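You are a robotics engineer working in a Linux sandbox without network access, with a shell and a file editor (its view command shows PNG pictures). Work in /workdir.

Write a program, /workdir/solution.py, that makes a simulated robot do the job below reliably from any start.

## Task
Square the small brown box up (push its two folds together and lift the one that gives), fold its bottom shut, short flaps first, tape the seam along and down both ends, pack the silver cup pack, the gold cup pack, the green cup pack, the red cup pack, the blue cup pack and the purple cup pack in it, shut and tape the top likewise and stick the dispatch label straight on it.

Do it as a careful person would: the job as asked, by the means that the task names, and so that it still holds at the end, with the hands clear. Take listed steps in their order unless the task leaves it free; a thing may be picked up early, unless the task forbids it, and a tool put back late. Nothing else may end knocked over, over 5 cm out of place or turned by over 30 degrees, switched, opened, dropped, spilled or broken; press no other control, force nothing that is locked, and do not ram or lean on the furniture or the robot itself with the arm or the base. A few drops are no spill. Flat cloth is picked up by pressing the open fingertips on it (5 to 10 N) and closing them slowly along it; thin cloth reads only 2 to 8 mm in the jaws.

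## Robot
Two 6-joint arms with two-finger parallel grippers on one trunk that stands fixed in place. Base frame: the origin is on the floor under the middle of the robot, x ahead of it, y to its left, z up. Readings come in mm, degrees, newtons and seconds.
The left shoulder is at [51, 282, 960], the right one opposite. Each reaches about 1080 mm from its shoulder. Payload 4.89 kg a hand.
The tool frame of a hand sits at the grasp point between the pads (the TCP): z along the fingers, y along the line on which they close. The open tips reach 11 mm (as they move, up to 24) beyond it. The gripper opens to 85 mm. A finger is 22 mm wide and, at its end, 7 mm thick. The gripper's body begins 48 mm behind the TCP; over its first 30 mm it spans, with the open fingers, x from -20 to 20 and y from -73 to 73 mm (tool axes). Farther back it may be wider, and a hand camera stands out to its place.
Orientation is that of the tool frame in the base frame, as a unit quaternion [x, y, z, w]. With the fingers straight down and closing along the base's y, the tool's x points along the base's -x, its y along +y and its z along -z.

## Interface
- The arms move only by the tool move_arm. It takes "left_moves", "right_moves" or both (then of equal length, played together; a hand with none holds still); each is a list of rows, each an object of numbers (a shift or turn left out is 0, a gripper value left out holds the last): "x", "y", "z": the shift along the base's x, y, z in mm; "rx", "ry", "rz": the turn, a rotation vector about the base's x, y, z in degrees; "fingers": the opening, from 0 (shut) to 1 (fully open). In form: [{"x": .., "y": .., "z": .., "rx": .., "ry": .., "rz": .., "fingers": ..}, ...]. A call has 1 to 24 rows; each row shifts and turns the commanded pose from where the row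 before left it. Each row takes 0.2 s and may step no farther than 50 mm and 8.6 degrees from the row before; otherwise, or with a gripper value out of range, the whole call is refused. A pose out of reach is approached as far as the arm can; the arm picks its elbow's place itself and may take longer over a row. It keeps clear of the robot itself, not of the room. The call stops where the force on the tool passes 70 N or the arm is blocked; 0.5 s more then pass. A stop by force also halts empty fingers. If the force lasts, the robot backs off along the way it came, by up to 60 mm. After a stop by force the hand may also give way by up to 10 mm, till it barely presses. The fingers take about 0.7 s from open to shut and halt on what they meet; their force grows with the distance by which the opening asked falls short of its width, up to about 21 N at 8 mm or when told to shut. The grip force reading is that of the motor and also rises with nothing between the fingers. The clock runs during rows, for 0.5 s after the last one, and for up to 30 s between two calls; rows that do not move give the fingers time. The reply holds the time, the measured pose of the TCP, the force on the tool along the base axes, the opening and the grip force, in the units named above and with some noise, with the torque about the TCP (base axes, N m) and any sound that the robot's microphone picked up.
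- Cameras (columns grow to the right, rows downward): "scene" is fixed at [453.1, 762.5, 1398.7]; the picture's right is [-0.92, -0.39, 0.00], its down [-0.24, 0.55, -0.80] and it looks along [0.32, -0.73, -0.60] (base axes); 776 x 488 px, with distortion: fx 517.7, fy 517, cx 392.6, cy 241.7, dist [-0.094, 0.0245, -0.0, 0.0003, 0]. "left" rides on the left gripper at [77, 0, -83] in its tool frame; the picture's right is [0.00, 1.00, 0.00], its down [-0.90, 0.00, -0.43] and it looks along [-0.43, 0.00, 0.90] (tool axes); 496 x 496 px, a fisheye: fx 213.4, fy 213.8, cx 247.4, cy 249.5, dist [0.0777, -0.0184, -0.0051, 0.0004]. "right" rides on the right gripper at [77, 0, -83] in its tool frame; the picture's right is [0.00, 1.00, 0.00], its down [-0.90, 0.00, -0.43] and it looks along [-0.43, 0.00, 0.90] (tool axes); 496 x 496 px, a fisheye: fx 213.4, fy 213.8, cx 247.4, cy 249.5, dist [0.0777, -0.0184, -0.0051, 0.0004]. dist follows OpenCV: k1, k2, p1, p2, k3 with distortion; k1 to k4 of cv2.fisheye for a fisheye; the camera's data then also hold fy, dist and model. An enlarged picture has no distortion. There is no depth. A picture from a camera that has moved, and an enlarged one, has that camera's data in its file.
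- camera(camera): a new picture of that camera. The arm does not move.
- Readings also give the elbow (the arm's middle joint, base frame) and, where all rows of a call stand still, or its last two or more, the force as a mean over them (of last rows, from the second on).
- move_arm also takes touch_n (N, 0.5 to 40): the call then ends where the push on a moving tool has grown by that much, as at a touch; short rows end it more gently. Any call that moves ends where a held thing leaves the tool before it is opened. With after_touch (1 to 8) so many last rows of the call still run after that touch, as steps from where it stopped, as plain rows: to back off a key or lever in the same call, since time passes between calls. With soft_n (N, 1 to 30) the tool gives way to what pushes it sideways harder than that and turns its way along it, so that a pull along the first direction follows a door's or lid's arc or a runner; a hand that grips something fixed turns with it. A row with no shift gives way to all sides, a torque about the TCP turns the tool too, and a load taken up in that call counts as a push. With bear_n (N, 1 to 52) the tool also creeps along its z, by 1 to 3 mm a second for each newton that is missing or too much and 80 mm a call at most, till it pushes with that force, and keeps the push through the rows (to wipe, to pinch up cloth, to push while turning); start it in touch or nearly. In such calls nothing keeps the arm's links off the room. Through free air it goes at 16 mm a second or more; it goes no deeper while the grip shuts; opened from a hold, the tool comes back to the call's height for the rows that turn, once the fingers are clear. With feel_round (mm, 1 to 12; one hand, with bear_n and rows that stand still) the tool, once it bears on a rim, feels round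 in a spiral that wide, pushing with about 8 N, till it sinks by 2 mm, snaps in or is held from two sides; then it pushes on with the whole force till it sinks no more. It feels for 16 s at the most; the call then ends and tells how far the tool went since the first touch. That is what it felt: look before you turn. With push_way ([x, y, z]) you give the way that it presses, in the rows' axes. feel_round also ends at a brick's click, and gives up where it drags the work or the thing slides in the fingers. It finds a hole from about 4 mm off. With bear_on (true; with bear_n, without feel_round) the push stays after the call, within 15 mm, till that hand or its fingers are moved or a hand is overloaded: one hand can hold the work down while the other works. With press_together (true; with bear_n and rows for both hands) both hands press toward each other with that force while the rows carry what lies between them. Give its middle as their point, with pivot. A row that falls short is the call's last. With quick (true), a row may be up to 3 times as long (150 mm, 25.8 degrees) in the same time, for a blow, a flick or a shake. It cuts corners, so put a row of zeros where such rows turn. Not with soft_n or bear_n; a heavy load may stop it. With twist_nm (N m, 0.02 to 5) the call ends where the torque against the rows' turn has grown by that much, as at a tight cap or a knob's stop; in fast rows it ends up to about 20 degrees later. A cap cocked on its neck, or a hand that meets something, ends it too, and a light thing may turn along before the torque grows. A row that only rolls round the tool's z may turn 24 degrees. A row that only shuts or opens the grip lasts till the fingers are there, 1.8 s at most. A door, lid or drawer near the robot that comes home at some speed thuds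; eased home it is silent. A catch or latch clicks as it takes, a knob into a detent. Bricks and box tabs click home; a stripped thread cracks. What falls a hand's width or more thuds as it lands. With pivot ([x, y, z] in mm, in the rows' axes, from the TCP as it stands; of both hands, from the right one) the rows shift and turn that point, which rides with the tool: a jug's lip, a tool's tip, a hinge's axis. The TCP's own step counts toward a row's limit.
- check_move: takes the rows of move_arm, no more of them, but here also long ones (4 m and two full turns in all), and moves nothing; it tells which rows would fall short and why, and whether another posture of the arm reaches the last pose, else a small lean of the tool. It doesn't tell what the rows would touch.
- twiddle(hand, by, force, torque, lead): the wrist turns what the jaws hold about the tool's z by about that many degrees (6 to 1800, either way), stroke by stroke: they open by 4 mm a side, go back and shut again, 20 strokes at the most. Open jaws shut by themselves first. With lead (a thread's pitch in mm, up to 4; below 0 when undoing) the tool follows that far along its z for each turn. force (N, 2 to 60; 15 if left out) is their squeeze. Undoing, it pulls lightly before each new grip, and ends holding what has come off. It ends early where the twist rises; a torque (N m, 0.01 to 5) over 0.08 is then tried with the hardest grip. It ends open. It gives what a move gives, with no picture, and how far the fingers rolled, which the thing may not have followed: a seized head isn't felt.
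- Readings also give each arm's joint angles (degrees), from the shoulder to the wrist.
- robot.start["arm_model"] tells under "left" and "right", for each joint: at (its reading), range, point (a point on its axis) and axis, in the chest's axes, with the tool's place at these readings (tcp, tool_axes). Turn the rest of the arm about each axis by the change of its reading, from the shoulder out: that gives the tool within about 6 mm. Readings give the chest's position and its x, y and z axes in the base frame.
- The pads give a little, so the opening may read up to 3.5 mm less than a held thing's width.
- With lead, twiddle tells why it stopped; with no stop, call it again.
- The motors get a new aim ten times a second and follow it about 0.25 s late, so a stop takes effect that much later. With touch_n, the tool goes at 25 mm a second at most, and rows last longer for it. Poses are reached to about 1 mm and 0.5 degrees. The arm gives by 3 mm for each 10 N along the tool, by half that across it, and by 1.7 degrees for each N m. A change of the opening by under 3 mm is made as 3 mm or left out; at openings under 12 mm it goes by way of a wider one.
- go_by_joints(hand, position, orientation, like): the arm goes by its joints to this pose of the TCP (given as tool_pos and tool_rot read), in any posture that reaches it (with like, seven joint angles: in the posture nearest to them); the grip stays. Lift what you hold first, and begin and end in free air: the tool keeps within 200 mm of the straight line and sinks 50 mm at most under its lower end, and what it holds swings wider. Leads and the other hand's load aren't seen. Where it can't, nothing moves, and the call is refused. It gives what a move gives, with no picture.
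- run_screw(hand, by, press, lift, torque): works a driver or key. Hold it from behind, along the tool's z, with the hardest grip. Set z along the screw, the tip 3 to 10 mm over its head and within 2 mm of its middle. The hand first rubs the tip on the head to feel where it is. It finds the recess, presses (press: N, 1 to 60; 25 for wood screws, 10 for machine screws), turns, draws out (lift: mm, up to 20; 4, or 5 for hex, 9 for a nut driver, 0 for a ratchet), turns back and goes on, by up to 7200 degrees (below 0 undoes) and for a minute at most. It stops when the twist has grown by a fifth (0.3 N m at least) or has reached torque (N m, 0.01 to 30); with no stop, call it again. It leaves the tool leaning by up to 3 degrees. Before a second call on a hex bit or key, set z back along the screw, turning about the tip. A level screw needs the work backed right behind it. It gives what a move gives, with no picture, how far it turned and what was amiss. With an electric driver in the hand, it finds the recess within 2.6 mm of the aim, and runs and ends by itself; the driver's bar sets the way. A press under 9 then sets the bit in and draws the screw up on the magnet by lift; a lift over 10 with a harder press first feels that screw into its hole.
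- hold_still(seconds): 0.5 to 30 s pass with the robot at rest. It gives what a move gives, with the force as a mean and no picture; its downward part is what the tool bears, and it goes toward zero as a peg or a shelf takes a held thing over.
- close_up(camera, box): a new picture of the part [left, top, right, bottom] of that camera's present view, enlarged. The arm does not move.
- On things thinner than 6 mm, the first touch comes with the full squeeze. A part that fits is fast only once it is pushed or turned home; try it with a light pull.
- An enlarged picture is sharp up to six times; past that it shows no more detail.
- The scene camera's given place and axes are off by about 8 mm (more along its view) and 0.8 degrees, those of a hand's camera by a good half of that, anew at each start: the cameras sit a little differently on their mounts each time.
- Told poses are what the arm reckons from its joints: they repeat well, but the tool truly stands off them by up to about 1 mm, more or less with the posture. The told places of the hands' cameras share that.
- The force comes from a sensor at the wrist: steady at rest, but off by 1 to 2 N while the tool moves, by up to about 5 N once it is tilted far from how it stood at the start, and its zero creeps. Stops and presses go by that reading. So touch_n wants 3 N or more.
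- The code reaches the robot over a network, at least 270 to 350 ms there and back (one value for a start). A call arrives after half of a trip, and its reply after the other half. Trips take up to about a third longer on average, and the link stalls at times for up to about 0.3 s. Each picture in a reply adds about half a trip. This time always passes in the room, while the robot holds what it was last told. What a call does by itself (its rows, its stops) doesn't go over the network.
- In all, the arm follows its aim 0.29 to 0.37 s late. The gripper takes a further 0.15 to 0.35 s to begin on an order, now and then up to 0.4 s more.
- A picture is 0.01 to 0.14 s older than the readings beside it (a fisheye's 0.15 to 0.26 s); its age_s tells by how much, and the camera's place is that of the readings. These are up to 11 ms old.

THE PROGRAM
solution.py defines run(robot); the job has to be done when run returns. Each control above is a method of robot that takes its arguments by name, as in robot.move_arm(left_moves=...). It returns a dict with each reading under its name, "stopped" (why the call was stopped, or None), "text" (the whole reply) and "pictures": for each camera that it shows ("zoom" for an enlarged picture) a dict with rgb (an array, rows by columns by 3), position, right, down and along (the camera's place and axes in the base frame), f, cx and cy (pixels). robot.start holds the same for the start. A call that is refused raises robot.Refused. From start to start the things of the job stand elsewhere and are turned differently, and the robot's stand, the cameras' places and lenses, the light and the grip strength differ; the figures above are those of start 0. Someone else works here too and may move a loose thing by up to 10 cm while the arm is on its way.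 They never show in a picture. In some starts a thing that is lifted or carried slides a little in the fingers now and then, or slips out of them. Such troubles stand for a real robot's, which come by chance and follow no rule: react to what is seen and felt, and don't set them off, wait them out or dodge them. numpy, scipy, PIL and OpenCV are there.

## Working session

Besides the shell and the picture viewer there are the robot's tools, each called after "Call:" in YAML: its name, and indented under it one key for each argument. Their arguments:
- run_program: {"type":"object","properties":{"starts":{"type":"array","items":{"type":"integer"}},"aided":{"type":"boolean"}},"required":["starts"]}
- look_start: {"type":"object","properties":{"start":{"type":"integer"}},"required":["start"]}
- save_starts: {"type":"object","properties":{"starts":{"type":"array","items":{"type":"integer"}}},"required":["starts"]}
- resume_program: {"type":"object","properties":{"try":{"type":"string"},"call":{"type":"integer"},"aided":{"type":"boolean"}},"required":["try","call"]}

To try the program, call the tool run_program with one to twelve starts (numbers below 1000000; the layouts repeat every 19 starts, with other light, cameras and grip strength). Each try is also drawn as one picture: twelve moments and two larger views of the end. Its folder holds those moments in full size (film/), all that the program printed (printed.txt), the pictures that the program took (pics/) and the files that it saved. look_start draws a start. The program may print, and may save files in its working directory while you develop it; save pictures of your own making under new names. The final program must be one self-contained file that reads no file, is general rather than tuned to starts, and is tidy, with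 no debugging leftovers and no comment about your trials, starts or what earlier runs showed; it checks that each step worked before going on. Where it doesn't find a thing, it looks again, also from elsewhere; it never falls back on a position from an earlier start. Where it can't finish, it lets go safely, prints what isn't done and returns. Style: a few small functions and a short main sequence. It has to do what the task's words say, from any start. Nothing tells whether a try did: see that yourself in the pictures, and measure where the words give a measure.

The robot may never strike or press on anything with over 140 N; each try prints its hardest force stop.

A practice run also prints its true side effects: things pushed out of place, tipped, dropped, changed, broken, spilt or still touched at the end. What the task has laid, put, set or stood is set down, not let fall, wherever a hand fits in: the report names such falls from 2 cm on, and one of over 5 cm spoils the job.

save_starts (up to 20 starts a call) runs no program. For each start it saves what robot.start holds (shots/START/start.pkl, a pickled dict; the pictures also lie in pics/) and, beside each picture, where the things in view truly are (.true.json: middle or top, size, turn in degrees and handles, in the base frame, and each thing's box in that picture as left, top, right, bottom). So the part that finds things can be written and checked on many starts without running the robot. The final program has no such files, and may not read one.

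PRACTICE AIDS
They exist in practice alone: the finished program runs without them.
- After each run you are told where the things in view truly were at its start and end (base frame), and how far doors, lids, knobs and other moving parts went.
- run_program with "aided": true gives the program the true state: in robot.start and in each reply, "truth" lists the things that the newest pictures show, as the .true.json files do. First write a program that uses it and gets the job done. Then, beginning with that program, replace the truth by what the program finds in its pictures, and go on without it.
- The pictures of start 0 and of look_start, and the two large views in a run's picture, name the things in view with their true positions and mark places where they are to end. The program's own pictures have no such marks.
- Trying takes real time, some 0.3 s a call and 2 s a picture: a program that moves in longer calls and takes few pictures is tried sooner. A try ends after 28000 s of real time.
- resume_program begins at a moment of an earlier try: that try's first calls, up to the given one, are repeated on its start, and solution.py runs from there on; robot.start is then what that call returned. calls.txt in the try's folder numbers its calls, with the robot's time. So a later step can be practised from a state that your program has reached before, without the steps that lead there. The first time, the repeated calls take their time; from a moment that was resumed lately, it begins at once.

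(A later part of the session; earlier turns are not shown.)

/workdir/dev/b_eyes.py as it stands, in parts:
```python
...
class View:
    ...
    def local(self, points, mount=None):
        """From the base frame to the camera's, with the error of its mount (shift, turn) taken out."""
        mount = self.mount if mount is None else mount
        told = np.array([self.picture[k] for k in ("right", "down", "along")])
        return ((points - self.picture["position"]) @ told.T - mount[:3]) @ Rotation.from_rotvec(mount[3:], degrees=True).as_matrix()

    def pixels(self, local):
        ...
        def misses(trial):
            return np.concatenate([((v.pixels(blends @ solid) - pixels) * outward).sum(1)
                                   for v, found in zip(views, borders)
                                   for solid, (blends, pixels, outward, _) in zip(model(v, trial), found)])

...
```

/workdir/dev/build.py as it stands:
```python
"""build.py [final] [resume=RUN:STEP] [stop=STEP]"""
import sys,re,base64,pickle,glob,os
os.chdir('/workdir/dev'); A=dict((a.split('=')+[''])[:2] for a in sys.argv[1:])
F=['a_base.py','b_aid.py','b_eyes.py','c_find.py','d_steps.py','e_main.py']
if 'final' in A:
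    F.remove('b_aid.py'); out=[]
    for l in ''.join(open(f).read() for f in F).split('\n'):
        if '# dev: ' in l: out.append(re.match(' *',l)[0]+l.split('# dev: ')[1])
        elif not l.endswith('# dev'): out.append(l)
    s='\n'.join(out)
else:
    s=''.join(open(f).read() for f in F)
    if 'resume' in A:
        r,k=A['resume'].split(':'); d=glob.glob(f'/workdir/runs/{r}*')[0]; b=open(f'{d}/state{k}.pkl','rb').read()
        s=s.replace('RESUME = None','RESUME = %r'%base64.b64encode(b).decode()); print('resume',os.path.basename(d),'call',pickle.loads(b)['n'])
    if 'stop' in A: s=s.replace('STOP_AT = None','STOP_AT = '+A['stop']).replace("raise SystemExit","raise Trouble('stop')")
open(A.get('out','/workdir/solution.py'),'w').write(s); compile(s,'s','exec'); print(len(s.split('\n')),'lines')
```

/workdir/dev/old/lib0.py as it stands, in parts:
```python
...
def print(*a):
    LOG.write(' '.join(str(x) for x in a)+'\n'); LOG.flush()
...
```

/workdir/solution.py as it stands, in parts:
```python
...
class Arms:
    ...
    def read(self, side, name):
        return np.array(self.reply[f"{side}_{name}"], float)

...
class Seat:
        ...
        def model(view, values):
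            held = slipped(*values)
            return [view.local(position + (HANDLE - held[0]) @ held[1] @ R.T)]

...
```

```bash
cd /workdir/dev; python3 build.py final; cp ../solution.py old/solution_082.py; cd ..; grep -n -i -E "\bdev\b|log\(|note\(|truth|open\(|pickle|start [0-9]|trial|earlier" solution.py | head; awk 'length>130' solution.py | wc -l; awk '{print length}' solution.py | sort -n | tail -3
python3 - <<'E'
import ast,re,builtins
s=open('/workdir/solution.py').read(); t=ast.parse(s)
names=[n.id for n in ast.walk(t) if isinstance(n,ast.Name) and isinstance(n.ctx,ast.Load)]+[n.attr for n in ast.walk(t) if isinstance(n,ast.Attribute)]
defs=[]
for n in ast.walk(t):
    if isinstance(n,(ast.FunctionDef,ast.ClassDef)): defs.append(n.name)
    if isinstance(n,ast.Name) and isinstance(n.ctx,ast.Store): defs.append(n.id)
    if isinstance(n,ast.alias): defs.append(n.asname or n.name)
    if isinstance(n,ast.arg): defs.append(n.arg)
print('unused',sorted({d for d in defs if d not in names}))
print('undefined',sorted({n.id for n in ast.walk(t) if isinstance(n,ast.Name) and n.id not in defs and not hasattr(builtins,n.id)}))
# locals stored but unused, per function
for f in ast.walk(t):
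    if isinstance(f,ast.FunctionDef):
        st={n.id for n in ast.walk(f) if isinstance(n,ast.Name) and isinstance(n.ctx,ast.Store)}|{a.arg for a in f.args.args}
        ld={n.id for n in ast.walk(f) if isinstance(n,ast.Name) and isinstance(n.ctx,ast.Load)}
        u=st-ld-{'_','self'}
        if u: print(f.name,u)
print(max((f.end_lineno-f.lineno,f.name) for f in ast.walk(t) if isinstance(f,ast.FunctionDef)))
E
grep -n "#" solution.py | grep -v -- "-----" | cut -c1-170
```

```text
1536 lines
292:        logs = np.log(cv2.GaussianBlur(np.asarray(picture["rgb"], np.float32), (0, 0), 0.7) + 8)
359:        def misses(trial):
362:                                   for solid, (blends, pixels, outward, _) in zip(model(v, trial), found)])
1
128
128
133
unused ['_', 'run']
undefined []
(31, 'roll_tape')
12:# Lengths are in mm, angles in degrees. A pose is (TCP position, tool axes, finger opening).
460:# A cup pack's outline from above, as (x, y, azimuth that it faces there): standing, and lying with its rim toward x.
920:# The gun on its roll, leaning on its handle or on its nose: its axes, and where along the handle it is then gripped.
1004:        if push > min(4, 5 - farther / 6):  # weak jaws give way before the push grows further
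1044:    # The far wall swings the roller down by as much as it pushes it out.
1180:# Places (u, n, and the hand's azimuth and least lean) that leave the far third of the box free for its short flap.
```

```bash
cd /workdir/dev; python3 - <<'E'
s=open('b_eyes.py').read()
s=s.replace("def misses(trial):","def misses(candidate):").replace("zip(model(v, trial), found)","zip(model(v, candidate), found)")
old="        return ((points - self.picture[\"position\"]) @ told.T - mount[:3]) @ Rotation.from_rotvec(mount[3:], degrees=True).as_matrix()\n"
assert old in s
s=s.replace(old,"        askew = Rotation.from_rotvec(mount[3:], degrees=True).as_matrix()\n        return ((points - self.picture[\"position\"]) @ told.T - mount[:3]) @ askew\n")
open('b_eyes.py','w').write(s)
E
python3 build.py final; cp ../solution.py old/solution_082.py; awk '{print length}' ../solution.py | sort -n | tail -1; python3 -c "print([s%19 for s in range(200,212)])"
```

```text
1537 lines
128
[10, 11, 12, 13, 14, 15, 16, 17, 18, 0, 1, 2]
```

Call:
run_program:
  starts: [200,201,202,203,204,205,206,207,208,209,210,211]

```text
start 200: the program ran to its end; ended at 1088 s after 503 calls; force stops 0; side effects: none; picture: runs/082_start200/film.png
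truly, at the start (base frame, mm): small brown box middle [811.0, 244.0, 742.0], turned -106.0 degrees; silver cup pack middle [671.0, -139.0, 774.0], turned -7.0 degrees; small brown box inside top [768.0, 256.0, 833.0], turned -106.0 degrees; gold cup pack middle [897.0, -177.0, 774.0], turned -128.0 degrees; green cup pack middle [674.0, -264.0, 774.0], turned -154.0 degrees; red cup pack middle [906.0, -275.0, 774.0], turned -102.0 degrees; blue cup pack middle [803.0, -262.0, 774.0], turned -86.0 degrees; purple cup pack middle [769.0, -183.0, 774.0], turned 3.0 degrees; dispatch label middle [1019.0, -190.0, 815.0], turned -77.0 degrees; small brown box back bottom flap middle [668.0, 98.0, 752.0], turned to 0.0 degrees (shut 90.0, open 0.0); small brown box right bottom flap middle [661.0, 58.0, 745.0], turned to -0.0 degrees (shut 90.0, open 0.0); small brown box front bottom flap middle [718.0, 270.0, 742.0], turned to 0.0 degrees (shut 90.0, open 0.0); small brown box back wall middle [761.0, 71.0, 752.0], turned to 178.0 degrees (shut 90.0, open 0.0); small brown box left bottom flap middle [733.0, 308.0, 749.0], turned to 0.0 degrees (shut 90.0, open 0.0); small brown box left wall middle [822.0, 282.0, 749.0], turned to 2.0 degrees (shut 90.0, open 0.0); small brown box back top flap middle [853.0, 44.0, 752.0], turned to 0.0 degrees (shut 90.0, open 0.0)
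truly, at the end (base frame, mm): small brown box middle [654.0, 221.0, 792.0], turned 38.0 degrees; dispatch label middle [679.0, 173.0, 845.0], turned -53.0 degrees; small brown box left top flap middle [640.0, 94.0, 839.0], turned to 90.0 degrees (shut 90.0, open 0.0); small brown box front top flap middle [682.0, 185.0, 843.0], turned to 90.2 degrees (shut 90.0, open 0.0); small brown box left wall middle [603.0, 67.0, 792.0], turned to 91.5 degrees (shut 90.0, open 0.0); small brown box back top flap middle [734.0, 109.0, 843.0], turned to 90.2 degrees (shut 90.0, open 0.0); small brown box right top flap middle [776.0, 201.0, 836.0], turned to 93.6 degrees (shut 90.0, open 0.0); small brown box back wall middle [762.0, 73.0, 792.0], turned to 88.5 degrees (shut 90.0, open 0.0); small brown box right wall middle [813.0, 227.0, 792.0], turned to 91.5 degrees (shut 90.0, open 0.0); red tape gun middle [822.0, 516.0, 769.0], turned -4.0 degrees
truly, parts that move: small brown box back bottom flap turns from 90 (shut) to 0 (open) degrees: 0 at the start, 0 to 90.4 on the way, 90 at the end; small brown box right bottom flap turns from 90 (shut) to 0 (open) degrees: -0 at the start, -0.2 to 154.9 on the way, 89.8 at the end; small brown box front bottom flap turns from 90 (shut) to 0 (open) degrees: 0 at the start, -0.3 to 90.5 on the way, 90 at the end; small brown box back wall turns from 90 (shut) to 0 (open) degrees: 178 at the start, 45 to 178 on the way, 88.5 at the end; small brown box left bottom flap turns from 90 (shut) to 0 (open) degrees: 0 at the start, -2.7 to 157.2 on the way, 89.8 at the end; small brown box left wall turns from 90 (shut) to 0 (open) degrees: 2 at the start, 2 to 135 on the way, 91.5 at the end; small brown box back top flap turns from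 90 (shut) to 0 (open) degrees: 0 at the start, 0 to 90.3 on the way, 90.2 at the end; small brown box front top flap turns from 90 (shut) to 0 (open) degrees: 0 at the start, 0 to 90.4 on the way, 90.2 at the end

start 201: the program ran to its end; ended at 1120 s after 523 calls; force stops 0; side effects: none; picture: runs/082_start201/film.png
truly, at the start (base frame, mm): small brown box middle [728.0, 224.0, 742.0], turned -85.0 degrees; silver cup pack middle [700.0, -181.0, 774.0], turned -50.0 degrees; small brown box inside top [684.0, 220.0, 833.0], turned -85.0 degrees; gold cup pack middle [794.0, -181.0, 774.0], turned -104.0 degrees; green cup pack middle [787.0, -273.0, 774.0], turned -151.0 degrees; red cup pack middle [695.0, -271.0, 774.0], turned 6.0 degrees; blue cup pack middle [876.0, -214.0, 774.0], turned -175.0 degrees; purple cup pack middle [886.0, -288.0, 774.0], turned -176.0 degrees; dispatch label middle [1004.0, -177.0, 815.0], turned -69.0 degrees; small brown box left bottom flap middle [632.0, 256.0, 749.0], turned to 0.0 degrees (shut 90.0, open 0.0); small brown box front bottom flap middle [632.0, 216.0, 742.0], turned to 0.0 degrees (shut 90.0, open 0.0); small brown box left wall middle [724.0, 264.0, 749.0], turned to 2.0 degrees (shut 90.0, open 0.0); small brown box back bottom flap middle [648.0, 37.0, 752.0], turned to 0.0 degrees (shut 90.0, open 0.0); small brown box right bottom flap middle [656.0, -3.0, 745.0], turned to -0.0 degrees (shut 90.0, open 0.0)
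truly, at the end (base frame, mm): small brown box middle [655.0, 225.0, 792.0], turned 35.0 degrees; dispatch label middle [679.0, 178.0, 845.0], turned -55.0 degrees; small brown box left top flap middle [638.0, 101.0, 839.0], turned to 89.9 degrees (shut 90.0, open 0.0); small brown box front top flap middle [681.0, 188.0, 843.0], turned to 90.2 degrees (shut 90.0, open 0.0); small brown box left wall middle [601.0, 74.0, 792.0], turned to 89.3 degrees (shut 90.0, open 0.0); small brown box back top flap middle [736.0, 114.0, 843.0], turned to 90.2 degrees (shut 90.0, open 0.0); small brown box right top flap middle [779.0, 200.0, 837.0], turned to 92.1 degrees (shut 90.0, open 0.0); small brown box back wall middle [763.0, 76.0, 792.0], turned to 90.7 degrees (shut 90.0, open 0.0); small brown box right wall middle [816.0, 227.0, 792.0], turned to 89.3 degrees (shut 90.0, open 0.0); red tape gun middle [852.0, 520.0, 769.0], turned -26.0 degrees
truly, parts that move: small brown box left bottom flap turns from 90 (shut) to 0 (open) degrees: 0 at the start, -1.4 to 155.5 on the way, 89.8 at the end; small brown box front bottom flap turns from 90 (shut) to 0 (open) degrees: 0 at the start, 0 to 90.4 on the way, 90 at the end; small brown box left wall turns from 90 (shut) to 0 (open) degrees: 2 at the start, 2 to 135 on the way, 89.3 at the end; small brown box back bottom flap turns from 90 (shut) to 0 (open) degrees: 0 at the start, 0 to 90.5 on the way, 90 at the end; small brown box right bottom flap turns from 90 (shut) to 0 (open) degrees: -0 at the start, -0 to 157.2 on the way, 90 at the end; small brown box back wall turns from 90 (shut) to 0 (open) degrees: 178 at the start, 45 to 178 on the way, 90.7 at the end; small brown box left top flap turns from 90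 (shut) to 0 (open) degrees: 0 at the start, 0 to 104.4 on the way, 89.9 at the end; small brown box back top flap turns from 90 (shut) to 0 (open) degrees: 0 at the start, -0.1 to 90.3 on the way, 90.2 at the end

start 202: the program ran to its end; ended at 1042 s after 499 calls; force stops 0; side effects: none; picture: runs/082_start202/film.png
truly, at the start (base frame, mm): silver cup pack middle [670.0, -156.0, 774.0], turned -97.0 degrees; small brown box inside top [720.0, 229.0, 833.0], turned -68.0 degrees; gold cup pack middle [761.0, -145.0, 774.0], turned -101.0 degrees; green cup pack middle [864.0, -121.0, 774.0], turned 147.0 degrees; red cup pack middle [691.0, -241.0, 774.0], turned 31.0 degrees; blue cup pack middle [778.0, -228.0, 774.0], turned -166.0 degrees; purple cup pack middle [888.0, -278.0, 774.0], turned -91.0 degrees; dispatch label middle [1037.0, -180.0, 815.0], turned -62.0 degrees; small brown box left bottom flap middle [661.0, 249.0, 749.0], turned to 0.0 degrees (shut 90.0, open 0.0); small brown box left wall middle [747.0, 283.0, 749.0], turned to 2.0 degrees (shut 90.0, open 0.0); small brown box front bottom flap middle [672.0, 210.0, 742.0], turned to 0.0 degrees (shut 90.0, open 0.0); small brown box left top flap middle [833.0, 317.0, 749.0], turned to 0.0 degrees (shut 90.0, open 0.0); small brown box front top flap middle [851.0, 281.0, 742.0], turned to 0.0 degrees (shut 90.0, open 0.0); small brown box back bottom flap middle [738.0, 43.0, 752.0], turned to 0.0 degrees (shut 90.0, open 0.0); small brown box back wall middle [828.0, 78.0, 752.0], turned to 178.0 degrees (shut 90.0, open 0.0); red tape gun middle [878.0, 501.0, 769.0], turned -5.0 degrees
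truly, at the end (base frame, mm): small brown box middle [657.0, 224.0, 792.0], turned 35.0 degrees; dispatch label middle [686.0, 178.0, 845.0], turned -54.0 degrees; small brown box left top flap middle [640.0, 99.0, 839.0], turned to 89.9 degrees (shut 90.0, open 0.0); small brown box front top flap middle [684.0, 187.0, 843.0], turned to 90.2 degrees (shut 90.0, open 0.0); small brown box left wall middle [602.0, 73.0, 792.0], turned to 90.4 degrees (shut 90.0, open 0.0); small brown box back top flap middle [736.0, 111.0, 843.0], turned to 90.2 degrees (shut 90.0, open 0.0); small brown box right top flap middle [780.0, 199.0, 837.0], turned to 92.7 degrees (shut 90.0, open 0.0); small brown box back wall middle [762.0, 73.0, 792.0], turned to 89.6 degrees (shut 90.0, open 0.0)
truly, parts that move: small brown box left bottom flap turns from 90 (shut) to 0 (open) degrees: 0 at the start, -1.2 to 153.7 on the way, 89.8 at the end; small brown box left wall turns from 90 (shut) to 0 (open) degrees: 2 at the start, 2 to 135 on the way, 90.4 at the end; small brown box front bottom flap turns from 90 (shut) to 0 (open) degrees: 0 at the start, 0 to 90.4 on the way, 90 at the end; small brown box left top flap turns from 90 (shut) to 0 (open) degrees: 0 at the start, 0 to 104.4 on the way, 89.9 at the end; small brown box front top flap turns from 90 (shut) to 0 (open) degrees: 0 at the start, 0 to 90.4 on the way, 90.2 at the end; small brown box back bottom flap turns from 90 (shut) to 0 (open) degrees: 0 at the start, 0 to 90.4 on the way, 90 at the end; small brown box back wall turns from 90 (shut) to 0 (open) degrees: 178 at the start, 45 to 178 on the way, 89.6 at the end; small brown box right bottom flap turns from 90 (shut) to 0 (open) degrees: -0 at the start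, -0.1 to 156.6 on the way, 89.8 at the end

start 203: the program ran to its end; ended at 1306 s after 594 calls; force stops 0; side effects: none; picture: runs/082_start203/film.png
truly, at the start (base frame, mm): small brown box middle [811.0, 254.0, 742.0], turned -101.0 degrees; silver cup pack middle [647.0, -120.0, 774.0], turned -156.0 degrees; small brown box inside top [767.0, 263.0, 833.0], turned -101.0 degrees; gold cup pack middle [787.0, -117.0, 774.0], turned 142.0 degrees; green cup pack middle [882.0, -278.0, 774.0], turned -168.0 degrees; red cup pack middle [679.0, -233.0, 774.0], turned -51.0 degrees; blue cup pack middle [773.0, -232.0, 774.0], turned -74.0 degrees; purple cup pack middle [945.0, -40.0, 774.0], turned 83.0 degrees; dispatch label middle [993.0, -183.0, 815.0], turned -79.0 degrees; small brown box back bottom flap middle [683.0, 95.0, 752.0], turned to 0.0 degrees (shut 90.0, open 0.0); small brown box front bottom flap middle [716.0, 272.0, 742.0], turned to 0.0 degrees (shut 90.0, open 0.0); small brown box right bottom flap middle [679.0, 55.0, 745.0], turned to -0.0 degrees (shut 90.0, open 0.0); small brown box left bottom flap middle [727.0, 311.0, 749.0], turned to 0.0 degrees (shut 90.0, open 0.0)
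truly, at the end (base frame, mm): small brown box middle [653.0, 223.0, 792.0], turned 36.0 degrees; dispatch label middle [680.0, 177.0, 845.0], turned -55.0 degrees; small brown box left top flap middle [638.0, 99.0, 839.0], turned to 89.9 degrees (shut 90.0, open 0.0); small brown box front top flap middle [680.0, 186.0, 843.0], turned to 90.2 degrees (shut 90.0, open 0.0); small brown box left wall middle [601.0, 72.0, 792.0], turned to 89.0 degrees (shut 90.0, open 0.0); small brown box back top flap middle [736.0, 113.0, 843.0], turned to 90.2 degrees (shut 90.0, open 0.0); small brown box right top flap middle [778.0, 199.0, 837.0], turned to 92.4 degrees (shut 90.0, open 0.0); small brown box back wall middle [763.0, 75.0, 792.0], turned to 91.0 degrees (shut 90.0, open 0.0); small brown box right wall middle [815.0, 226.0, 792.0], turned to 89.0 degrees (shut 90.0, open 0.0); small brown box front bottom flap middle [680.0, 186.0, 742.0], turned to 90.0 degrees (shut 90.0, open 0.0); red tape gun middle [851.0, 529.0, 769.0], turned -22.0 degrees
truly, parts that move: small brown box back bottom flap turns from 90 (shut) to 0 (open) degrees: 0 at the start, 0 to 90.4 on the way, 90 at the end; small brown box front bottom flap turns from 90 (shut) to 0 (open) degrees: 0 at the start, -0.1 to 90.4 on the way, 90 at the end; small brown box right bottom flap turns from 90 (shut) to 0 (open) degrees: -0 at the start, -0.3 to 154.3 on the way, 89.8 at the end; small brown box left bottom flap turns from 90 (shut) to 0 (open) degrees: 0 at the start, -1.4 to 154.7 on the way, 89.8 at the end; small brown box left wall turns from 90 (shut) to 0 (open) degrees: 2 at the start, 2 to 135 on the way, 89 at the end; small brown box back wall turns from 90 (shut) to 0 (open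) degrees: 178 at the start, 45 to 178 on the way, 91 at the end; small brown box back top flap turns from 90 (shut) to 0 (open) degrees: 0 at the start, -0.2 to 90.3 on the way, 90.2 at the end; small brown box front top flap turns from 90 (shut) to 0 (open) degrees: 0 at the start, -0.4 to 90.4 on the way, 90.2 at the end

start 204: the program ran to its end; ended at 1428 s after 655 calls; force stops 0; side effects: none; picture: runs/082_start204/film.png
truly, at the start (base frame, mm): small brown box middle [761.0, 327.0, 742.0], turned -94.0 degrees; silver cup pack middle [669.0, -92.0, 774.0], turned -117.0 degrees; small brown box inside top [716.0, 331.0, 833.0], turned -94.0 degrees; gold cup pack middle [780.0, -52.0, 774.0], turned -3.0 degrees; green cup pack middle [853.0, -52.0, 774.0], turned 92.0 degrees; red cup pack middle [633.0, -219.0, 774.0], turned -159.0 degrees; blue cup pack middle [715.0, -174.0, 774.0], turned -1.0 degrees; purple cup pack middle [892.0, -247.0, 774.0], turned 12.0 degrees; dispatch label middle [961.0, -125.0, 815.0], turned -66.0 degrees; small brown box back bottom flap middle [651.0, 155.0, 752.0], turned to 0.0 degrees (shut 90.0, open 0.0); small brown box front bottom flap middle [665.0, 334.0, 742.0], turned to 0.0 degrees (shut 90.0, open 0.0); small brown box left bottom flap middle [672.0, 374.0, 749.0], turned to 0.0 degrees (shut 90.0, open 0.0); small brown box right bottom flap middle [652.0, 115.0, 745.0], turned to -0.0 degrees (shut 90.0, open 0.0); label feeder middle [985.0, -114.0, 777.0], turned -66.0 degrees; small brown box back wall middle [747.0, 148.0, 752.0], turned to 178.0 degrees (shut 90.0, open 0.0); small brown box left wall middle [764.0, 367.0, 749.0], turned to 2.0 degrees (shut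 90.0, open 0.0)
truly, at the end (base frame, mm): small brown box middle [657.0, 224.0, 792.0], turned 37.0 degrees; dispatch label middle [683.0, 178.0, 845.0], turned -53.0 degrees; small brown box left top flap middle [642.0, 96.0, 839.0], turned to 89.9 degrees (shut 90.0, open 0.0); small brown box front top flap middle [684.0, 188.0, 843.0], turned to 89.9 degrees (shut 90.0, open 0.0); small brown box left wall middle [605.0, 69.0, 792.0], turned to 91.7 degrees (shut 90.0, open 0.0); small brown box back top flap middle [736.0, 111.0, 843.0], turned to 90.1 degrees (shut 90.0, open 0.0); small brown box right top flap middle [778.0, 203.0, 837.0], turned to 92.4 degrees (shut 90.0, open 0.0); small brown box back wall middle [764.0, 75.0, 792.0], turned to 88.3 degrees (shut 90.0, open 0.0); small brown box right wall middle [815.0, 229.0, 792.0], turned to 91.7 degrees (shut 90.0, open 0.0)
truly, parts that move: small brown box back bottom flap turns from 90 (shut) to 0 (open) degrees: 0 at the start, 0 to 90.3 on the way, 90 at the end; small brown box front bottom flap turns from 90 (shut) to 0 (open) degrees: 0 at the start, 0 to 90.4 on the way, 90 at the end; small brown box left bottom flap turns from 90 (shut) to 0 (open) degrees: 0 at the start, -2 to 153.5 on the way, 89.8 at the end; small brown box right bottom flap turns from 90 (shut) to 0 (open) degrees: -0 at the start, -0.3 to 154.9 on the way, 89.8 at the end; small brown box back wall turns from 90 (shut) to 0 (open) degrees: 178 at the start, 45 to 178 on the way, 88.3 at the end; small brown box left wall turns from 90 (shut) to 0 (open) degrees: 2 at the start, 2 to 135 on the way, 91.7 at the end; small brown box left top flap turns from 90 (shut) to 0 (open) degrees: 0 at the start, 0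 to 104.2 on the way, 89.9 at the end; small brown box right wall turns from 90 (shut) to 0 (open) degrees: 2 at the start, 2 to 135 on the way, 91.7 at the end

start 205: the program ran to its end; ended at 1132 s after 529 calls; force stops 0; side effects: none; picture: runs/082_start205/film.png
truly, at the start (base frame, mm): small brown box middle [755.0, 263.0, 742.0], turned -93.0 degrees; silver cup pack middle [791.0, -225.0, 774.0], turned 99.0 degrees; small brown box inside top [710.0, 265.0, 833.0], turned -93.0 degrees; gold cup pack middle [721.0, -80.0, 774.0], turned -94.0 degrees; green cup pack middle [901.0, -189.0, 774.0], turned -62.0 degrees; red cup pack middle [683.0, -179.0, 774.0], turned 69.0 degrees; blue cup pack middle [701.0, -282.0, 774.0], turned -15.0 degrees; purple cup pack middle [946.0, -273.0, 774.0], turned -161.0 degrees; dispatch label middle [1061.0, -137.0, 815.0], turned -87.0 degrees; small brown box front bottom flap middle [659.0, 268.0, 742.0], turned to 0.0 degrees (shut 90.0, open 0.0); small brown box back bottom flap middle [651.0, 88.0, 752.0], turned to 0.0 degrees (shut 90.0, open 0.0); small brown box left bottom flap middle [664.0, 307.0, 749.0], turned to 0.0 degrees (shut 90.0, open 0.0); small brown box back wall middle [747.0, 84.0, 752.0], turned to 178.0 degrees (shut 90.0, open 0.0); small brown box left wall middle [757.0, 303.0, 749.0], turned to 2.0 degrees (shut 90.0, open 0.0); small brown box front top flap middle [851.0, 259.0, 742.0], turned to 0.0 degrees (shut 90.0, open 0.0); small brown box left top flap middle [849.0, 299.0, 749.0], turned to 0.0 degrees (shut 90.0, open 0.0)
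truly, at the end (base frame, mm): small brown box middle [656.0, 224.0, 792.0], turned 37.0 degrees; dispatch label middle [686.0, 181.0, 845.0], turned -53.0 degrees; small brown box left top flap middle [641.0, 97.0, 839.0], turned to 89.9 degrees (shut 90.0, open 0.0); small brown box front top flap middle [683.0, 187.0, 843.0], turned to 90.2 degrees (shut 90.0, open 0.0); small brown box left wall middle [604.0, 71.0, 792.0], turned to 90.8 degrees (shut 90.0, open 0.0); small brown box back top flap middle [736.0, 112.0, 843.0], turned to 90.2 degrees (shut 90.0, open 0.0); small brown box right top flap middle [778.0, 202.0, 836.0], turned to 93.7 degrees (shut 90.0, open 0.0); small brown box back wall middle [764.0, 75.0, 792.0], turned to 89.2 degrees (shut 90.0, open 0.0); small brown box right wall middle [815.0, 229.0, 792.0], turned to 90.8 degrees (shut 90.0, open 0.0); small brown box front bottom flap middle [683.0, 187.0, 742.0], turned to 90.0 degrees (shut 90.0, open 0.0)
truly, parts that move: small brown box front bottom flap turns from 90 (shut) to 0 (open) degrees: 0 at the start, 0 to 90.4 on the way, 90 at the end; small brown box back bottom flap turns from 90 (shut) to 0 (open) degrees: 0 at the start, 0 to 90.4 on the way, 90 at the end; small brown box left bottom flap turns from 90 (shut) to 0 (open) degrees: 0 at the start, -2.2 to 154.5 on the way, 89.8 at the end; small brown box back wall turns from 90 (shut) to 0 (open) degrees: 178 at the start, 45 to 178 on the way, 89.2 at the end; small brown box left wall turns from 90 (shut) to 0 (open) degrees: 2 at the start, 2 to 135 on the way, 90.8 at the end; small brown box front top flap turns from 90 (shut) to 0 (open) degrees: 0 at the start, -0.2 to 90.4 on the way, 90.2 at the end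; small brown box left top flap turns from 90 (shut) to 0 (open) degrees: 0 at the start, 0 to 104.2 on the way, 89.9 at the end; small brown box back top flap turns from 90 (shut) to 0 (open) degrees: 0 at the start, 0 to 90.3 on the way, 90.2 at the end

start 206: the program ran to its end; ended at 1098 s after 499 calls; force stops 0; side effects: none; picture: runs/082_start206/film.png
truly, at the start (base frame, mm): small brown box middle [738.0, 287.0, 742.0], turned -73.0 degrees; silver cup pack middle [715.0, -165.0, 774.0], turned 147.0 degrees; small brown box inside top [696.0, 274.0, 833.0], turned -73.0 degrees; gold cup pack middle [743.0, -66.0, 774.0], turned -115.0 degrees; green cup pack middle [977.0, -238.0, 774.0], turned -76.0 degrees; red cup pack middle [837.0, -112.0, 774.0], turned -15.0 degrees; blue cup pack middle [639.0, -84.0, 774.0], turned -174.0 degrees; purple cup pack middle [830.0, -206.0, 774.0], turned -13.0 degrees; dispatch label middle [950.0, -127.0, 815.0], turned -82.0 degrees; small brown box left bottom flap middle [638.0, 298.0, 749.0], turned to 0.0 degrees (shut 90.0, open 0.0); small brown box front bottom flap middle [646.0, 258.0, 742.0], turned to 0.0 degrees (shut 90.0, open 0.0); small brown box left wall middle [726.0, 325.0, 749.0], turned to 2.0 degrees (shut 90.0, open 0.0); small brown box back bottom flap middle [700.0, 86.0, 752.0], turned to 0.0 degrees (shut 90.0, open 0.0); small brown box left top flap middle [814.0, 353.0, 749.0], turned to 0.0 degrees (shut 90.0, open 0.0); small brown box back wall middle [792.0, 115.0, 752.0], turned to 178.0 degrees (shut 90.0, open 0.0); small brown box front top flap middle [830.0, 315.0, 742.0], turned to 0.0 degrees (shut 90.0, open 0.0)
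truly, at the end (base frame, mm): small brown box middle [651.0, 221.0, 792.0], turned 37.0 degrees; dispatch label middle [680.0, 177.0, 845.0], turned -54.0 degrees; small brown box left top flap middle [637.0, 96.0, 839.0], turned to 89.9 degrees (shut 90.0, open 0.0); small brown box front top flap middle [679.0, 184.0, 843.0], turned to 90.2 degrees (shut 90.0, open 0.0); small brown box left wall middle [601.0, 68.0, 792.0], turned to 89.8 degrees (shut 90.0, open 0.0); small brown box back top flap middle [734.0, 110.0, 843.0], turned to 90.2 degrees (shut 90.0, open 0.0); small brown box right top flap middle [775.0, 199.0, 837.0], turned to 93.1 degrees (shut 90.0, open 0.0); small brown box back wall middle [761.0, 74.0, 792.0], turned to 90.2 degrees (shut 90.0, open 0.0); small brown box right wall middle [812.0, 226.0, 792.0], turned to 89.8 degrees (shut 90.0, open 0.0); red tape gun middle [800.0, 572.0, 769.0], turned 0.0 degrees
truly, parts that move: small brown box left bottom flap turns from 90 (shut) to 0 (open) degrees: 0 at the start, -1.6 to 155.8 on the way, 89.8 at the end; small brown box front bottom flap turns from 90 (shut) to 0 (open) degrees: 0 at the start, 0 to 90.5 on the way, 90 at the end; small brown box left wall turns from 90 (shut) to 0 (open) degrees: 2 at the start, 2 to 135 on the way, 89.8 at the end; small brown box back bottom flap turns from 90 (shut) to 0 (open) degrees: 0 at the start, 0 to 90.5 on the way, 90 at the end; small brown box left top flap turns from 90 (shut) to 0 (open) degrees: 0 at the start, 0 to 104.2 on the way, 89.9 at the end; small brown box back wall turns from 90 (shut) to 0 (open) degrees: 178 at the start, 45 to 178 on the way, 90.2 at the end; small brown box front top flap turns from 90 (shut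) to 0 (open) degrees: 0 at the start, -0.2 to 90.5 on the way, 90.2 at the end; small brown box back top flap turns from 90 (shut) to 0 (open) degrees: 0 at the start, -0.2 to 90.3 on the way, 90.2 at the end

start 207: the program ran to its end; ended at 1052 s after 504 calls; force stops 0; side effects: none; picture: runs/082_start207/film.png
truly, at the start (base frame, mm): small brown box middle [769.0, 214.0, 742.0], turned -96.0 degrees; silver cup pack middle [650.0, -120.0, 774.0], turned 17.0 degrees; small brown box inside top [725.0, 219.0, 833.0], turned -96.0 degrees; gold cup pack middle [743.0, -124.0, 774.0], turned 19.0 degrees; green cup pack middle [824.0, -280.0, 774.0], turned -86.0 degrees; red cup pack middle [644.0, -245.0, 774.0], turned 14.0 degrees; blue cup pack middle [737.0, -233.0, 774.0], turned 152.0 degrees; purple cup pack middle [838.0, -190.0, 774.0], turned 93.0 degrees; dispatch label middle [945.0, -146.0, 815.0], turned -88.0 degrees; small brown box back bottom flap middle [653.0, 46.0, 752.0], turned to 0.0 degrees (shut 90.0, open 0.0); small brown box right bottom flap middle [653.0, 5.0, 745.0], turned to -0.0 degrees (shut 90.0, open 0.0); small brown box front bottom flap middle [673.0, 225.0, 742.0], turned to 0.0 degrees (shut 90.0, open 0.0); small brown box left bottom flap middle [682.0, 264.0, 749.0], turned to 0.0 degrees (shut 90.0, open 0.0); small brown box back wall middle [749.0, 35.0, 752.0], turned to 178.0 degrees (shut 90.0, open 0.0); small brown box left wall middle [774.0, 254.0, 749.0], turned to 2.0 degrees (shut 90.0, open 0.0)
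truly, at the end (base frame, mm): small brown box middle [656.0, 223.0, 792.0], turned 37.0 degrees; dispatch label middle [682.0, 177.0, 845.0], turned -53.0 degrees; small brown box left top flap middle [642.0, 96.0, 839.0], turned to 89.9 degrees (shut 90.0, open 0.0); small brown box front top flap middle [683.0, 187.0, 843.0], turned to 90.2 degrees (shut 90.0, open 0.0); small brown box left wall middle [605.0, 69.0, 792.0], turned to 91.0 degrees (shut 90.0, open 0.0); small brown box back top flap middle [737.0, 112.0, 843.0], turned to 90.2 degrees (shut 90.0, open 0.0); small brown box right top flap middle [778.0, 202.0, 836.0], turned to 93.7 degrees (shut 90.0, open 0.0); small brown box back wall middle [764.0, 75.0, 792.0], turned to 89.0 degrees (shut 90.0, open 0.0); small brown box front bottom flap middle [683.0, 187.0, 742.0], turned to 90.0 degrees (shut 90.0, open 0.0); red tape gun middle [820.0, 536.0, 769.0], turned 7.0 degrees
truly, parts that move: small brown box back bottom flap turns from 90 (shut) to 0 (open) degrees: 0 at the start, 0 to 90.4 on the way, 90 at the end; small brown box right bottom flap turns from 90 (shut) to 0 (open) degrees: -0 at the start, -0.4 to 155.6 on the way, 89.7 at the end; small brown box front bottom flap turns from 90 (shut) to 0 (open) degrees: 0 at the start, -0.1 to 90.4 on the way, 90 at the end; small brown box left bottom flap turns from 90 (shut) to 0 (open) degrees: 0 at the start, -3.4 to 156.2 on the way, 89.8 at the end; small brown box back wall turns from 90 (shut) to 0 (open) degrees: 178 at the start, 45 to 178 on the way, 89 at the end; small brown box left wall turns from 90 (shut) to 0 (open) degrees: 2 at the start, 2 to 135 on the way, 91 at the end; small brown box back top flap turns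 from 90 (shut) to 0 (open) degrees: 0 at the start, 0 to 90.3 on the way, 90.2 at the end; small brown box left top flap turns from 90 (shut) to 0 (open) degrees: 0 at the start, 0 to 104.4 on the way, 89.9 at the end

start 208: the program ran to its end; ended at 1067 s after 531 calls; force stops 0; side effects: none; picture: runs/082_start208/film.png
truly, at the start (base frame, mm): small brown box middle [765.0, 340.0, 742.0], turned -90.0 degrees; silver cup pack middle [610.0, -33.0, 774.0], turned -158.0 degrees; small brown box inside top [720.0, 340.0, 833.0], turned -90.0 degrees; gold cup pack middle [745.0, -45.0, 774.0], turned -90.0 degrees; green cup pack middle [847.0, -21.0, 774.0], turned 43.0 degrees; red cup pack middle [684.0, -158.0, 774.0], turned -49.0 degrees; blue cup pack middle [767.0, -121.0, 774.0], turned 76.0 degrees; purple cup pack middle [840.0, -152.0, 774.0], turned 84.0 degrees; dispatch label middle [940.0, -80.0, 815.0], turned -90.0 degrees; small brown box left bottom flap middle [673.0, 380.0, 749.0], turned to 0.0 degrees (shut 90.0, open 0.0); small brown box front bottom flap middle [669.0, 340.0, 742.0], turned to 0.0 degrees (shut 90.0, open 0.0); small brown box back bottom flap middle [669.0, 160.0, 752.0], turned to 0.0 degrees (shut 90.0, open 0.0); small brown box left wall middle [765.0, 380.0, 749.0], turned to 2.0 degrees (shut 90.0, open 0.0); small brown box back wall middle [765.0, 160.0, 752.0], turned to 178.0 degrees (shut 90.0, open 0.0)
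truly, at the end (base frame, mm): small brown box middle [653.0, 218.0, 792.0], turned 38.0 degrees; dispatch label middle [681.0, 172.0, 845.0], turned -53.0 degrees; small brown box left top flap middle [641.0, 91.0, 839.0], turned to 89.9 degrees (shut 90.0, open 0.0); small brown box left wall middle [604.0, 63.0, 792.0], turned to 91.1 degrees (shut 90.0, open 0.0); small brown box front top flap middle [681.0, 182.0, 843.0], turned to 90.2 degrees (shut 90.0, open 0.0); small brown box back top flap middle [735.0, 107.0, 843.0], turned to 90.2 degrees (shut 90.0, open 0.0); small brown box right top flap middle [775.0, 198.0, 837.0], turned to 93.0 degrees (shut 90.0, open 0.0); small brown box back wall middle [763.0, 71.0, 792.0], turned to 88.9 degrees (shut 90.0, open 0.0); small brown box right wall middle [812.0, 225.0, 792.0], turned to 91.1 degrees (shut 90.0, open 0.0); red tape gun middle [790.0, 591.0, 769.0], turned -9.0 degrees
truly, parts that move: small brown box left bottom flap turns from 90 (shut) to 0 (open) degrees: 0 at the start, -0.9 to 154.2 on the way, 89.8 at the end; small brown box front bottom flap turns from 90 (shut) to 0 (open) degrees: 0 at the start, 0 to 90.4 on the way, 90 at the end; small brown box back bottom flap turns from 90 (shut) to 0 (open) degrees: 0 at the start, 0 to 90.4 on the way, 90 at the end; small brown box left wall turns from 90 (shut) to 0 (open) degrees: 2 at the start, 2 to 135 on the way, 91.1 at the end; small brown box back wall turns from 90 (shut) to 0 (open) degrees: 178 at the start, 45 to 178 on the way, 88.9 at the end; small brown box left top flap turns from 90 (shut) to 0 (open) degrees: 0 at the start, 0 to 104.2 on the way, 89.9 at the end; small brown box front top flap turns from 90 (shut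) to 0 (open) degrees: 0 at the start, -0.2 to 90.4 on the way, 90.2 at the end; small brown box back top flap turns from 90 (shut) to 0 (open) degrees: 0 at the start, 0 to 90.3 on the way, 90.2 at the end

start 209: the program ran to its end; ended at 1092 s after 497 calls; force stops 0; side effects: none; picture: runs/082_start209/film.png
truly, at the start (base frame, mm): small brown box middle [687.0, 269.0, 742.0], turned -75.0 degrees; silver cup pack middle [686.0, -85.0, 774.0], turned 174.0 degrees; small brown box inside top [644.0, 258.0, 833.0], turned -75.0 degrees; gold cup pack middle [975.0, -240.0, 774.0], turned 172.0 degrees; green cup pack middle [842.0, -99.0, 774.0], turned -93.0 degrees; red cup pack middle [664.0, -228.0, 774.0], turned -95.0 degrees; blue cup pack middle [749.0, -203.0, 774.0], turned -81.0 degrees; purple cup pack middle [829.0, -188.0, 774.0], turned -62.0 degrees; dispatch label middle [962.0, -104.0, 815.0], turned -86.0 degrees; small brown box left bottom flap middle [588.0, 284.0, 749.0], turned to 0.0 degrees (shut 90.0, open 0.0); small brown box front bottom flap middle [594.0, 245.0, 742.0], turned to 0.0 degrees (shut 90.0, open 0.0); small brown box left wall middle [677.0, 308.0, 749.0], turned to 2.0 degrees (shut 90.0, open 0.0); small brown box back bottom flap middle [640.0, 71.0, 752.0], turned to 0.0 degrees (shut 90.0, open 0.0); small brown box back wall middle [733.0, 95.0, 752.0], turned to 178.0 degrees (shut 90.0, open 0.0); small brown box left top flap middle [767.0, 332.0, 749.0], turned to 0.0 degrees (shut 90.0, open 0.0); small brown box front top flap middle [781.0, 294.0, 742.0], turned to 0.0 degrees (shut 90.0, open 0.0)
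truly, at the end (base frame, mm): small brown box middle [653.0, 222.0, 792.0], turned 37.0 degrees; dispatch label middle [684.0, 177.0, 845.0], turned -53.0 degrees; small brown box left top flap middle [640.0, 96.0, 839.0], turned to 89.9 degrees (shut 90.0, open 0.0); small brown box front top flap middle [681.0, 185.0, 843.0], turned to 90.2 degrees (shut 90.0, open 0.0); small brown box left wall middle [603.0, 68.0, 792.0], turned to 90.6 degrees (shut 90.0, open 0.0); small brown box back top flap middle [735.0, 111.0, 843.0], turned to 90.2 degrees (shut 90.0, open 0.0); small brown box right top flap middle [776.0, 200.0, 837.0], turned to 92.4 degrees (shut 90.0, open 0.0); small brown box back wall middle [763.0, 74.0, 792.0], turned to 89.4 degrees (shut 90.0, open 0.0); small brown box right wall middle [813.0, 227.0, 792.0], turned to 90.6 degrees (shut 90.0, open 0.0); red tape gun middle [793.0, 569.0, 769.0], turned -30.0 degrees
truly, parts that move: small brown box left bottom flap turns from 90 (shut) to 0 (open) degrees: 0 at the start, 0 to 157 on the way, 89.8 at the end; small brown box front bottom flap turns from 90 (shut) to 0 (open) degrees: 0 at the start, 0 to 90.5 on the way, 90 at the end; small brown box left wall turns from 90 (shut) to 0 (open) degrees: 2 at the start, 2 to 135 on the way, 90.6 at the end; small brown box back bottom flap turns from 90 (shut) to 0 (open) degrees: 0 at the start, 0 to 90.5 on the way, 90 at the end; small brown box back wall turns from 90 (shut) to 0 (open) degrees: 178 at the start, 45 to 178 on the way, 89.4 at the end; small brown box left top flap turns from 90 (shut) to 0 (open) degrees: 0 at the start, 0 to 104.2 on the way, 89.9 at the end; small brown box front top flap turns from 90 (shut)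 to 0 (open) degrees: 0 at the start, -0.8 to 90.4 on the way, 90.2 at the end; small brown box back top flap turns from 90 (shut) to 0 (open) degrees: 0 at the start, 0 to 90.3 on the way, 90.2 at the end

start 210: the program ran to its end; ended at 1074 s after 499 calls; force stops 0; side effects: none; picture: runs/082_start210/film.png
truly, at the start (base frame, mm): small brown box middle [765.0, 290.0, 742.0], turned -90.0 degrees; silver cup pack middle [615.0, -101.0, 774.0], turned -43.0 degrees; small brown box inside top [720.0, 290.0, 833.0], turned -90.0 degrees; gold cup pack middle [734.0, -74.0, 774.0], turned -174.0 degrees; green cup pack middle [830.0, -95.0, 774.0], turned -81.0 degrees; red cup pack middle [652.0, -217.0, 774.0], turned -124.0 degrees; blue cup pack middle [813.0, -228.0, 774.0], turned 87.0 degrees; purple cup pack middle [910.0, -250.0, 774.0], turned -121.0 degrees; dispatch label middle [940.0, -130.0, 815.0], turned -90.0 degrees; small brown box left bottom flap middle [673.0, 330.0, 749.0], turned to 0.0 degrees (shut 90.0, open 0.0); small brown box front bottom flap middle [669.0, 290.0, 742.0], turned to 0.0 degrees (shut 90.0, open 0.0); small brown box left wall middle [765.0, 330.0, 749.0], turned to 2.0 degrees (shut 90.0, open 0.0); small brown box left top flap middle [857.0, 330.0, 749.0], turned to 0.0 degrees (shut 90.0, open 0.0); small brown box back bottom flap middle [669.0, 110.0, 752.0], turned to 0.0 degrees (shut 90.0, open 0.0); small brown box front top flap middle [861.0, 290.0, 742.0], turned to 0.0 degrees (shut 90.0, open 0.0); red tape gun middle [789.0, 542.0, 769.0], turned -10.0 degrees
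truly, at the end (base frame, mm): small brown box middle [654.0, 223.0, 792.0], turned 36.0 degrees; dispatch label middle [681.0, 176.0, 845.0], turned -54.0 degrees; small brown box left top flap middle [639.0, 98.0, 839.0], turned to 89.9 degrees (shut 90.0, open 0.0); small brown box front top flap middle [681.0, 186.0, 843.0], turned to 90.2 degrees (shut 90.0, open 0.0); small brown box left wall middle [603.0, 71.0, 792.0], turned to 89.7 degrees (shut 90.0, open 0.0); small brown box back top flap middle [737.0, 112.0, 843.0], turned to 90.2 degrees (shut 90.0, open 0.0); small brown box right top flap middle [778.0, 200.0, 837.0], turned to 92.6 degrees (shut 90.0, open 0.0); small brown box back wall middle [764.0, 76.0, 792.0], turned to 90.3 degrees (shut 90.0, open 0.0); small brown box right wall middle [815.0, 227.0, 792.0], turned to 89.7 degrees (shut 90.0, open 0.0); red tape gun middle [788.0, 545.0, 769.0], turned -10.0 degrees
truly, parts that move: small brown box left bottom flap turns from 90 (shut) to 0 (open) degrees: 0 at the start, -1.3 to 157.8 on the way, 89.8 at the end; small brown box front bottom flap turns from 90 (shut) to 0 (open) degrees: 0 at the start, 0 to 90.5 on the way, 90 at the end; small brown box left wall turns from 90 (shut) to 0 (open) degrees: 2 at the start, 2 to 135 on the way, 89.7 at the end; small brown box left top flap turns from 90 (shut) to 0 (open) degrees: 0 at the start, 0 to 104.2 on the way, 89.9 at the end; small brown box back bottom flap turns from 90 (shut) to 0 (open) degrees: 0 at the start, 0 to 90.5 on the way, 90 at the end; small brown box front top flap turns from 90 (shut) to 0 (open) degrees: 0 at the start, -0.3 to 90.4 on the way, 90.2 at the end; small brown box back wall turns from 90 (shut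) to 0 (open) degrees: 178 at the start, 45 to 178 on the way, 90.3 at the end; small brown box back top flap turns from 90 (shut) to 0 (open) degrees: 0 at the start, -0.3 to 90.3 on the way, 90.2 at the end

start 211: the program ran to its end; ended at 1079 s after 502 calls; force stops 0; side effects: none; picture: runs/082_start211/film.png
truly, at the start (base frame, mm): silver cup pack middle [624.0, -11.0, 774.0], turned 15.0 degrees; small brown box inside top [649.0, 358.0, 833.0], turned -85.0 degrees; gold cup pack middle [708.0, -19.0, 774.0], turned -41.0 degrees; green cup pack middle [827.0, -28.0, 774.0], turned 57.0 degrees; red cup pack middle [611.0, -173.0, 774.0], turned 141.0 degrees; blue cup pack middle [721.0, -110.0, 774.0], turned 126.0 degrees; purple cup pack middle [811.0, -124.0, 774.0], turned -24.0 degrees; dispatch label middle [971.0, -72.0, 815.0], turned -70.0 degrees; small brown box left bottom flap middle [598.0, 394.0, 749.0], turned to 0.0 degrees (shut 90.0, open 0.0); small brown box front bottom flap middle [597.0, 353.0, 742.0], turned to 0.0 degrees (shut 90.0, open 0.0); small brown box left wall middle [690.0, 402.0, 749.0], turned to 2.0 degrees (shut 90.0, open 0.0); small brown box back bottom flap middle [613.0, 174.0, 752.0], turned to 0.0 degrees (shut 90.0, open 0.0); small brown box left top flap middle [782.0, 409.0, 749.0], turned to 0.0 degrees (shut 90.0, open 0.0); small brown box back wall middle [709.0, 182.0, 752.0], turned to 178.0 degrees (shut 90.0, open 0.0); small brown box front top flap middle [789.0, 370.0, 742.0], turned to 0.0 degrees (shut 90.0, open 0.0); small brown box right bottom flap middle [620.0, 135.0, 745.0], turned to -0.0 degrees (shut 90.0, open 0.0)
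truly, at the end (base frame, mm): small brown box middle [650.0, 220.0, 792.0], turned 36.0 degrees; dispatch label middle [675.0, 176.0, 845.0], turned -54.0 degrees; small brown box left top flap middle [635.0, 96.0, 839.0], turned to 89.9 degrees (shut 90.0, open 0.0); small brown box front top flap middle [677.0, 183.0, 843.0], turned to 90.2 degrees (shut 90.0, open 0.0); small brown box left wall middle [599.0, 69.0, 792.0], turned to 89.2 degrees (shut 90.0, open 0.0); small brown box back top flap middle [733.0, 110.0, 843.0], turned to 90.2 degrees (shut 90.0, open 0.0); small brown box right top flap middle [775.0, 197.0, 836.0], turned to 93.7 degrees (shut 90.0, open 0.0); small brown box back wall middle [760.0, 73.0, 792.0], turned to 90.8 degrees (shut 90.0, open 0.0)
truly, parts that move: small brown box left bottom flap turns from 90 (shut) to 0 (open) degrees: 0 at the start, -1.8 to 155 on the way, 89.8 at the end; small brown box front bottom flap turns from 90 (shut) to 0 (open) degrees: 0 at the start, 0 to 90.4 on the way, 90 at the end; small brown box left wall turns from 90 (shut) to 0 (open) degrees: 2 at the start, 2 to 135 on the way, 89.2 at the end; small brown box back bottom flap turns from 90 (shut) to 0 (open) degrees: 0 at the start, 0 to 90.4 on the way, 90 at the end; small brown box left top flap turns from 90 (shut) to 0 (open) degrees: 0 at the start, 0 to 104.4 on the way, 89.9 at the end; small brown box back wall turns from 90 (shut) to 0 (open) degrees: 178 at the start, 45 to 178 on the way, 90.8 at the end; small brown box front top flap turns from 90 (shut) to 0 (open) degrees: 0 at the start, -0.2 to 90.6 on the way, 90.2 at the end; small brown box right bottom flap turns from 90 (shut) to 0 (open) degrees: -0 at the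 start, -0.9 to 154 on the way, 89.7 at the end
```

```bash
cd /workdir/runs; for d in 082_*; do echo "$d: $(wc -c < $d/printed.txt) $(head -c 300 $d/printed.txt)"; done; ls 082_start200 082_start200/film; ls 082_start200/pics | grep png | tr '\n' ' '; cat ../dev/mont.py ../dev/pic.py
```

```text
082_start200: 0 
082_start201: 0 
082_start202: 0 
082_start203: 0 
082_start204: 0 
082_start205: 0 
082_start206: 0 
082_start207: 0 
082_start208: 0 
082_start209: 0 
082_start210: 0 
082_start211: 0 
082_start200:
calls.txt
film
film.png
pics
printed.txt
solution.py

082_start200/film:
00_0s.png
01_33s.png
02_71s.png
03_118s.png
04_174s.png
05_252s.png
06_352s.png
07_489s.png
08_678s.png
09_795s.png
10_930s.png
11_1088s.png
000_left.png 000_right.png 000_scene.png 005_right.png 009_right.png 013_right.png 019_left.png 023_left.png 027_left.png 032_left.png 036_right.png 040_right.png 043_right.png 047_right.png 052_left.png 056_left.png 057_right.png 070_left.png 089_left.png 090_right.png 093_right.png 097_right.png 100_right.png 120_left.png 121_right.png 133_left.png 134_right.png 155_left.png 159_left.png 162_left.png 166_left.png 172_left.png 177_left.png 192_left.png 210_left.png 230_left.png 231_right.png 234_left.png 235_right.png 239_right.png 242_right.png 246_right.png 265_left.png 266_right.png 271_right.png 274_right.png 287_right.png 291_right.png 294_right.png 307_right.png 312_right.png 315_right.png 327_right.png 332_right.png 335_right.png 348_right.png 352_right.png 355_right.png 368_right.png 372_right.png 375_right.png 388_right.png 392_right.png 395_right.png 399_left.png 400_right.png 411_left.png 412_right.png 438_left.png 441_left.png 444_left.png 448_left.png 453_left.png 457_left.png 470_left.png 487_left.png 505_left.png 506_right.png 510_left.png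 511_right.png 515_right.png 523_left.png 555_left.png 558_left.png 559_right.png #!/usr/bin/env python3
import sys,glob
from PIL import Image,ImageDraw
# mont.py cols width files...
cols=int(sys.argv[1]); w=int(sys.argv[2]); fs=sys.argv[3:]
ims=[Image.open(f).convert('RGB') for f in fs]
ims=[i.resize((w,int(i.height*w/i.width)),Image.LANCZOS) for i in ims]
rows=[ims[i:i+cols] for i in range(0,len(ims),cols)]
H=sum(max(i.height for i in r) for r in rows)
W=Image.new('RGB',(w*cols,H)); y=0;k=0
for r in rows:
    for j,i in enumerate(r):
        ImageDraw.Draw(i).text((3,3),fs[k].split('/')[-1][:-4],fill=(255,255,0)); k+=1
        W.paste(i,(j*w,y))
    y+=max(i.height for i in r)
W.save('/tmp/m.png')
#!/usr/bin/env python3
"""pic.py RUN call... -> paths of the pictures of these calls"""
import sys,glob,os
def pics(run):
    d=sorted(glob.glob(f'/workdir/runs/{run}*'),key=len)[0]
    calls=[int(l.split()[0]) for l in open(d+'/calls.txt') if l.split()[-1] in('camera','close_up')]
    fs=sorted((f for f in glob.glob(d+'/pics/*.png') if not os.path.basename(f).startswith('000')),key=lambda f:int(os.path.basename(f).split('_')[0]))
    return dict(zip(calls[-len(fs):],fs))
if __name__=='__main__':
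    P=pics(sys.argv[1]); print(*([P[int(c)] for c in sys.argv[2:]] or [f'{k}:{os.path.basename(v)}' for k,v in P.items()]))
```

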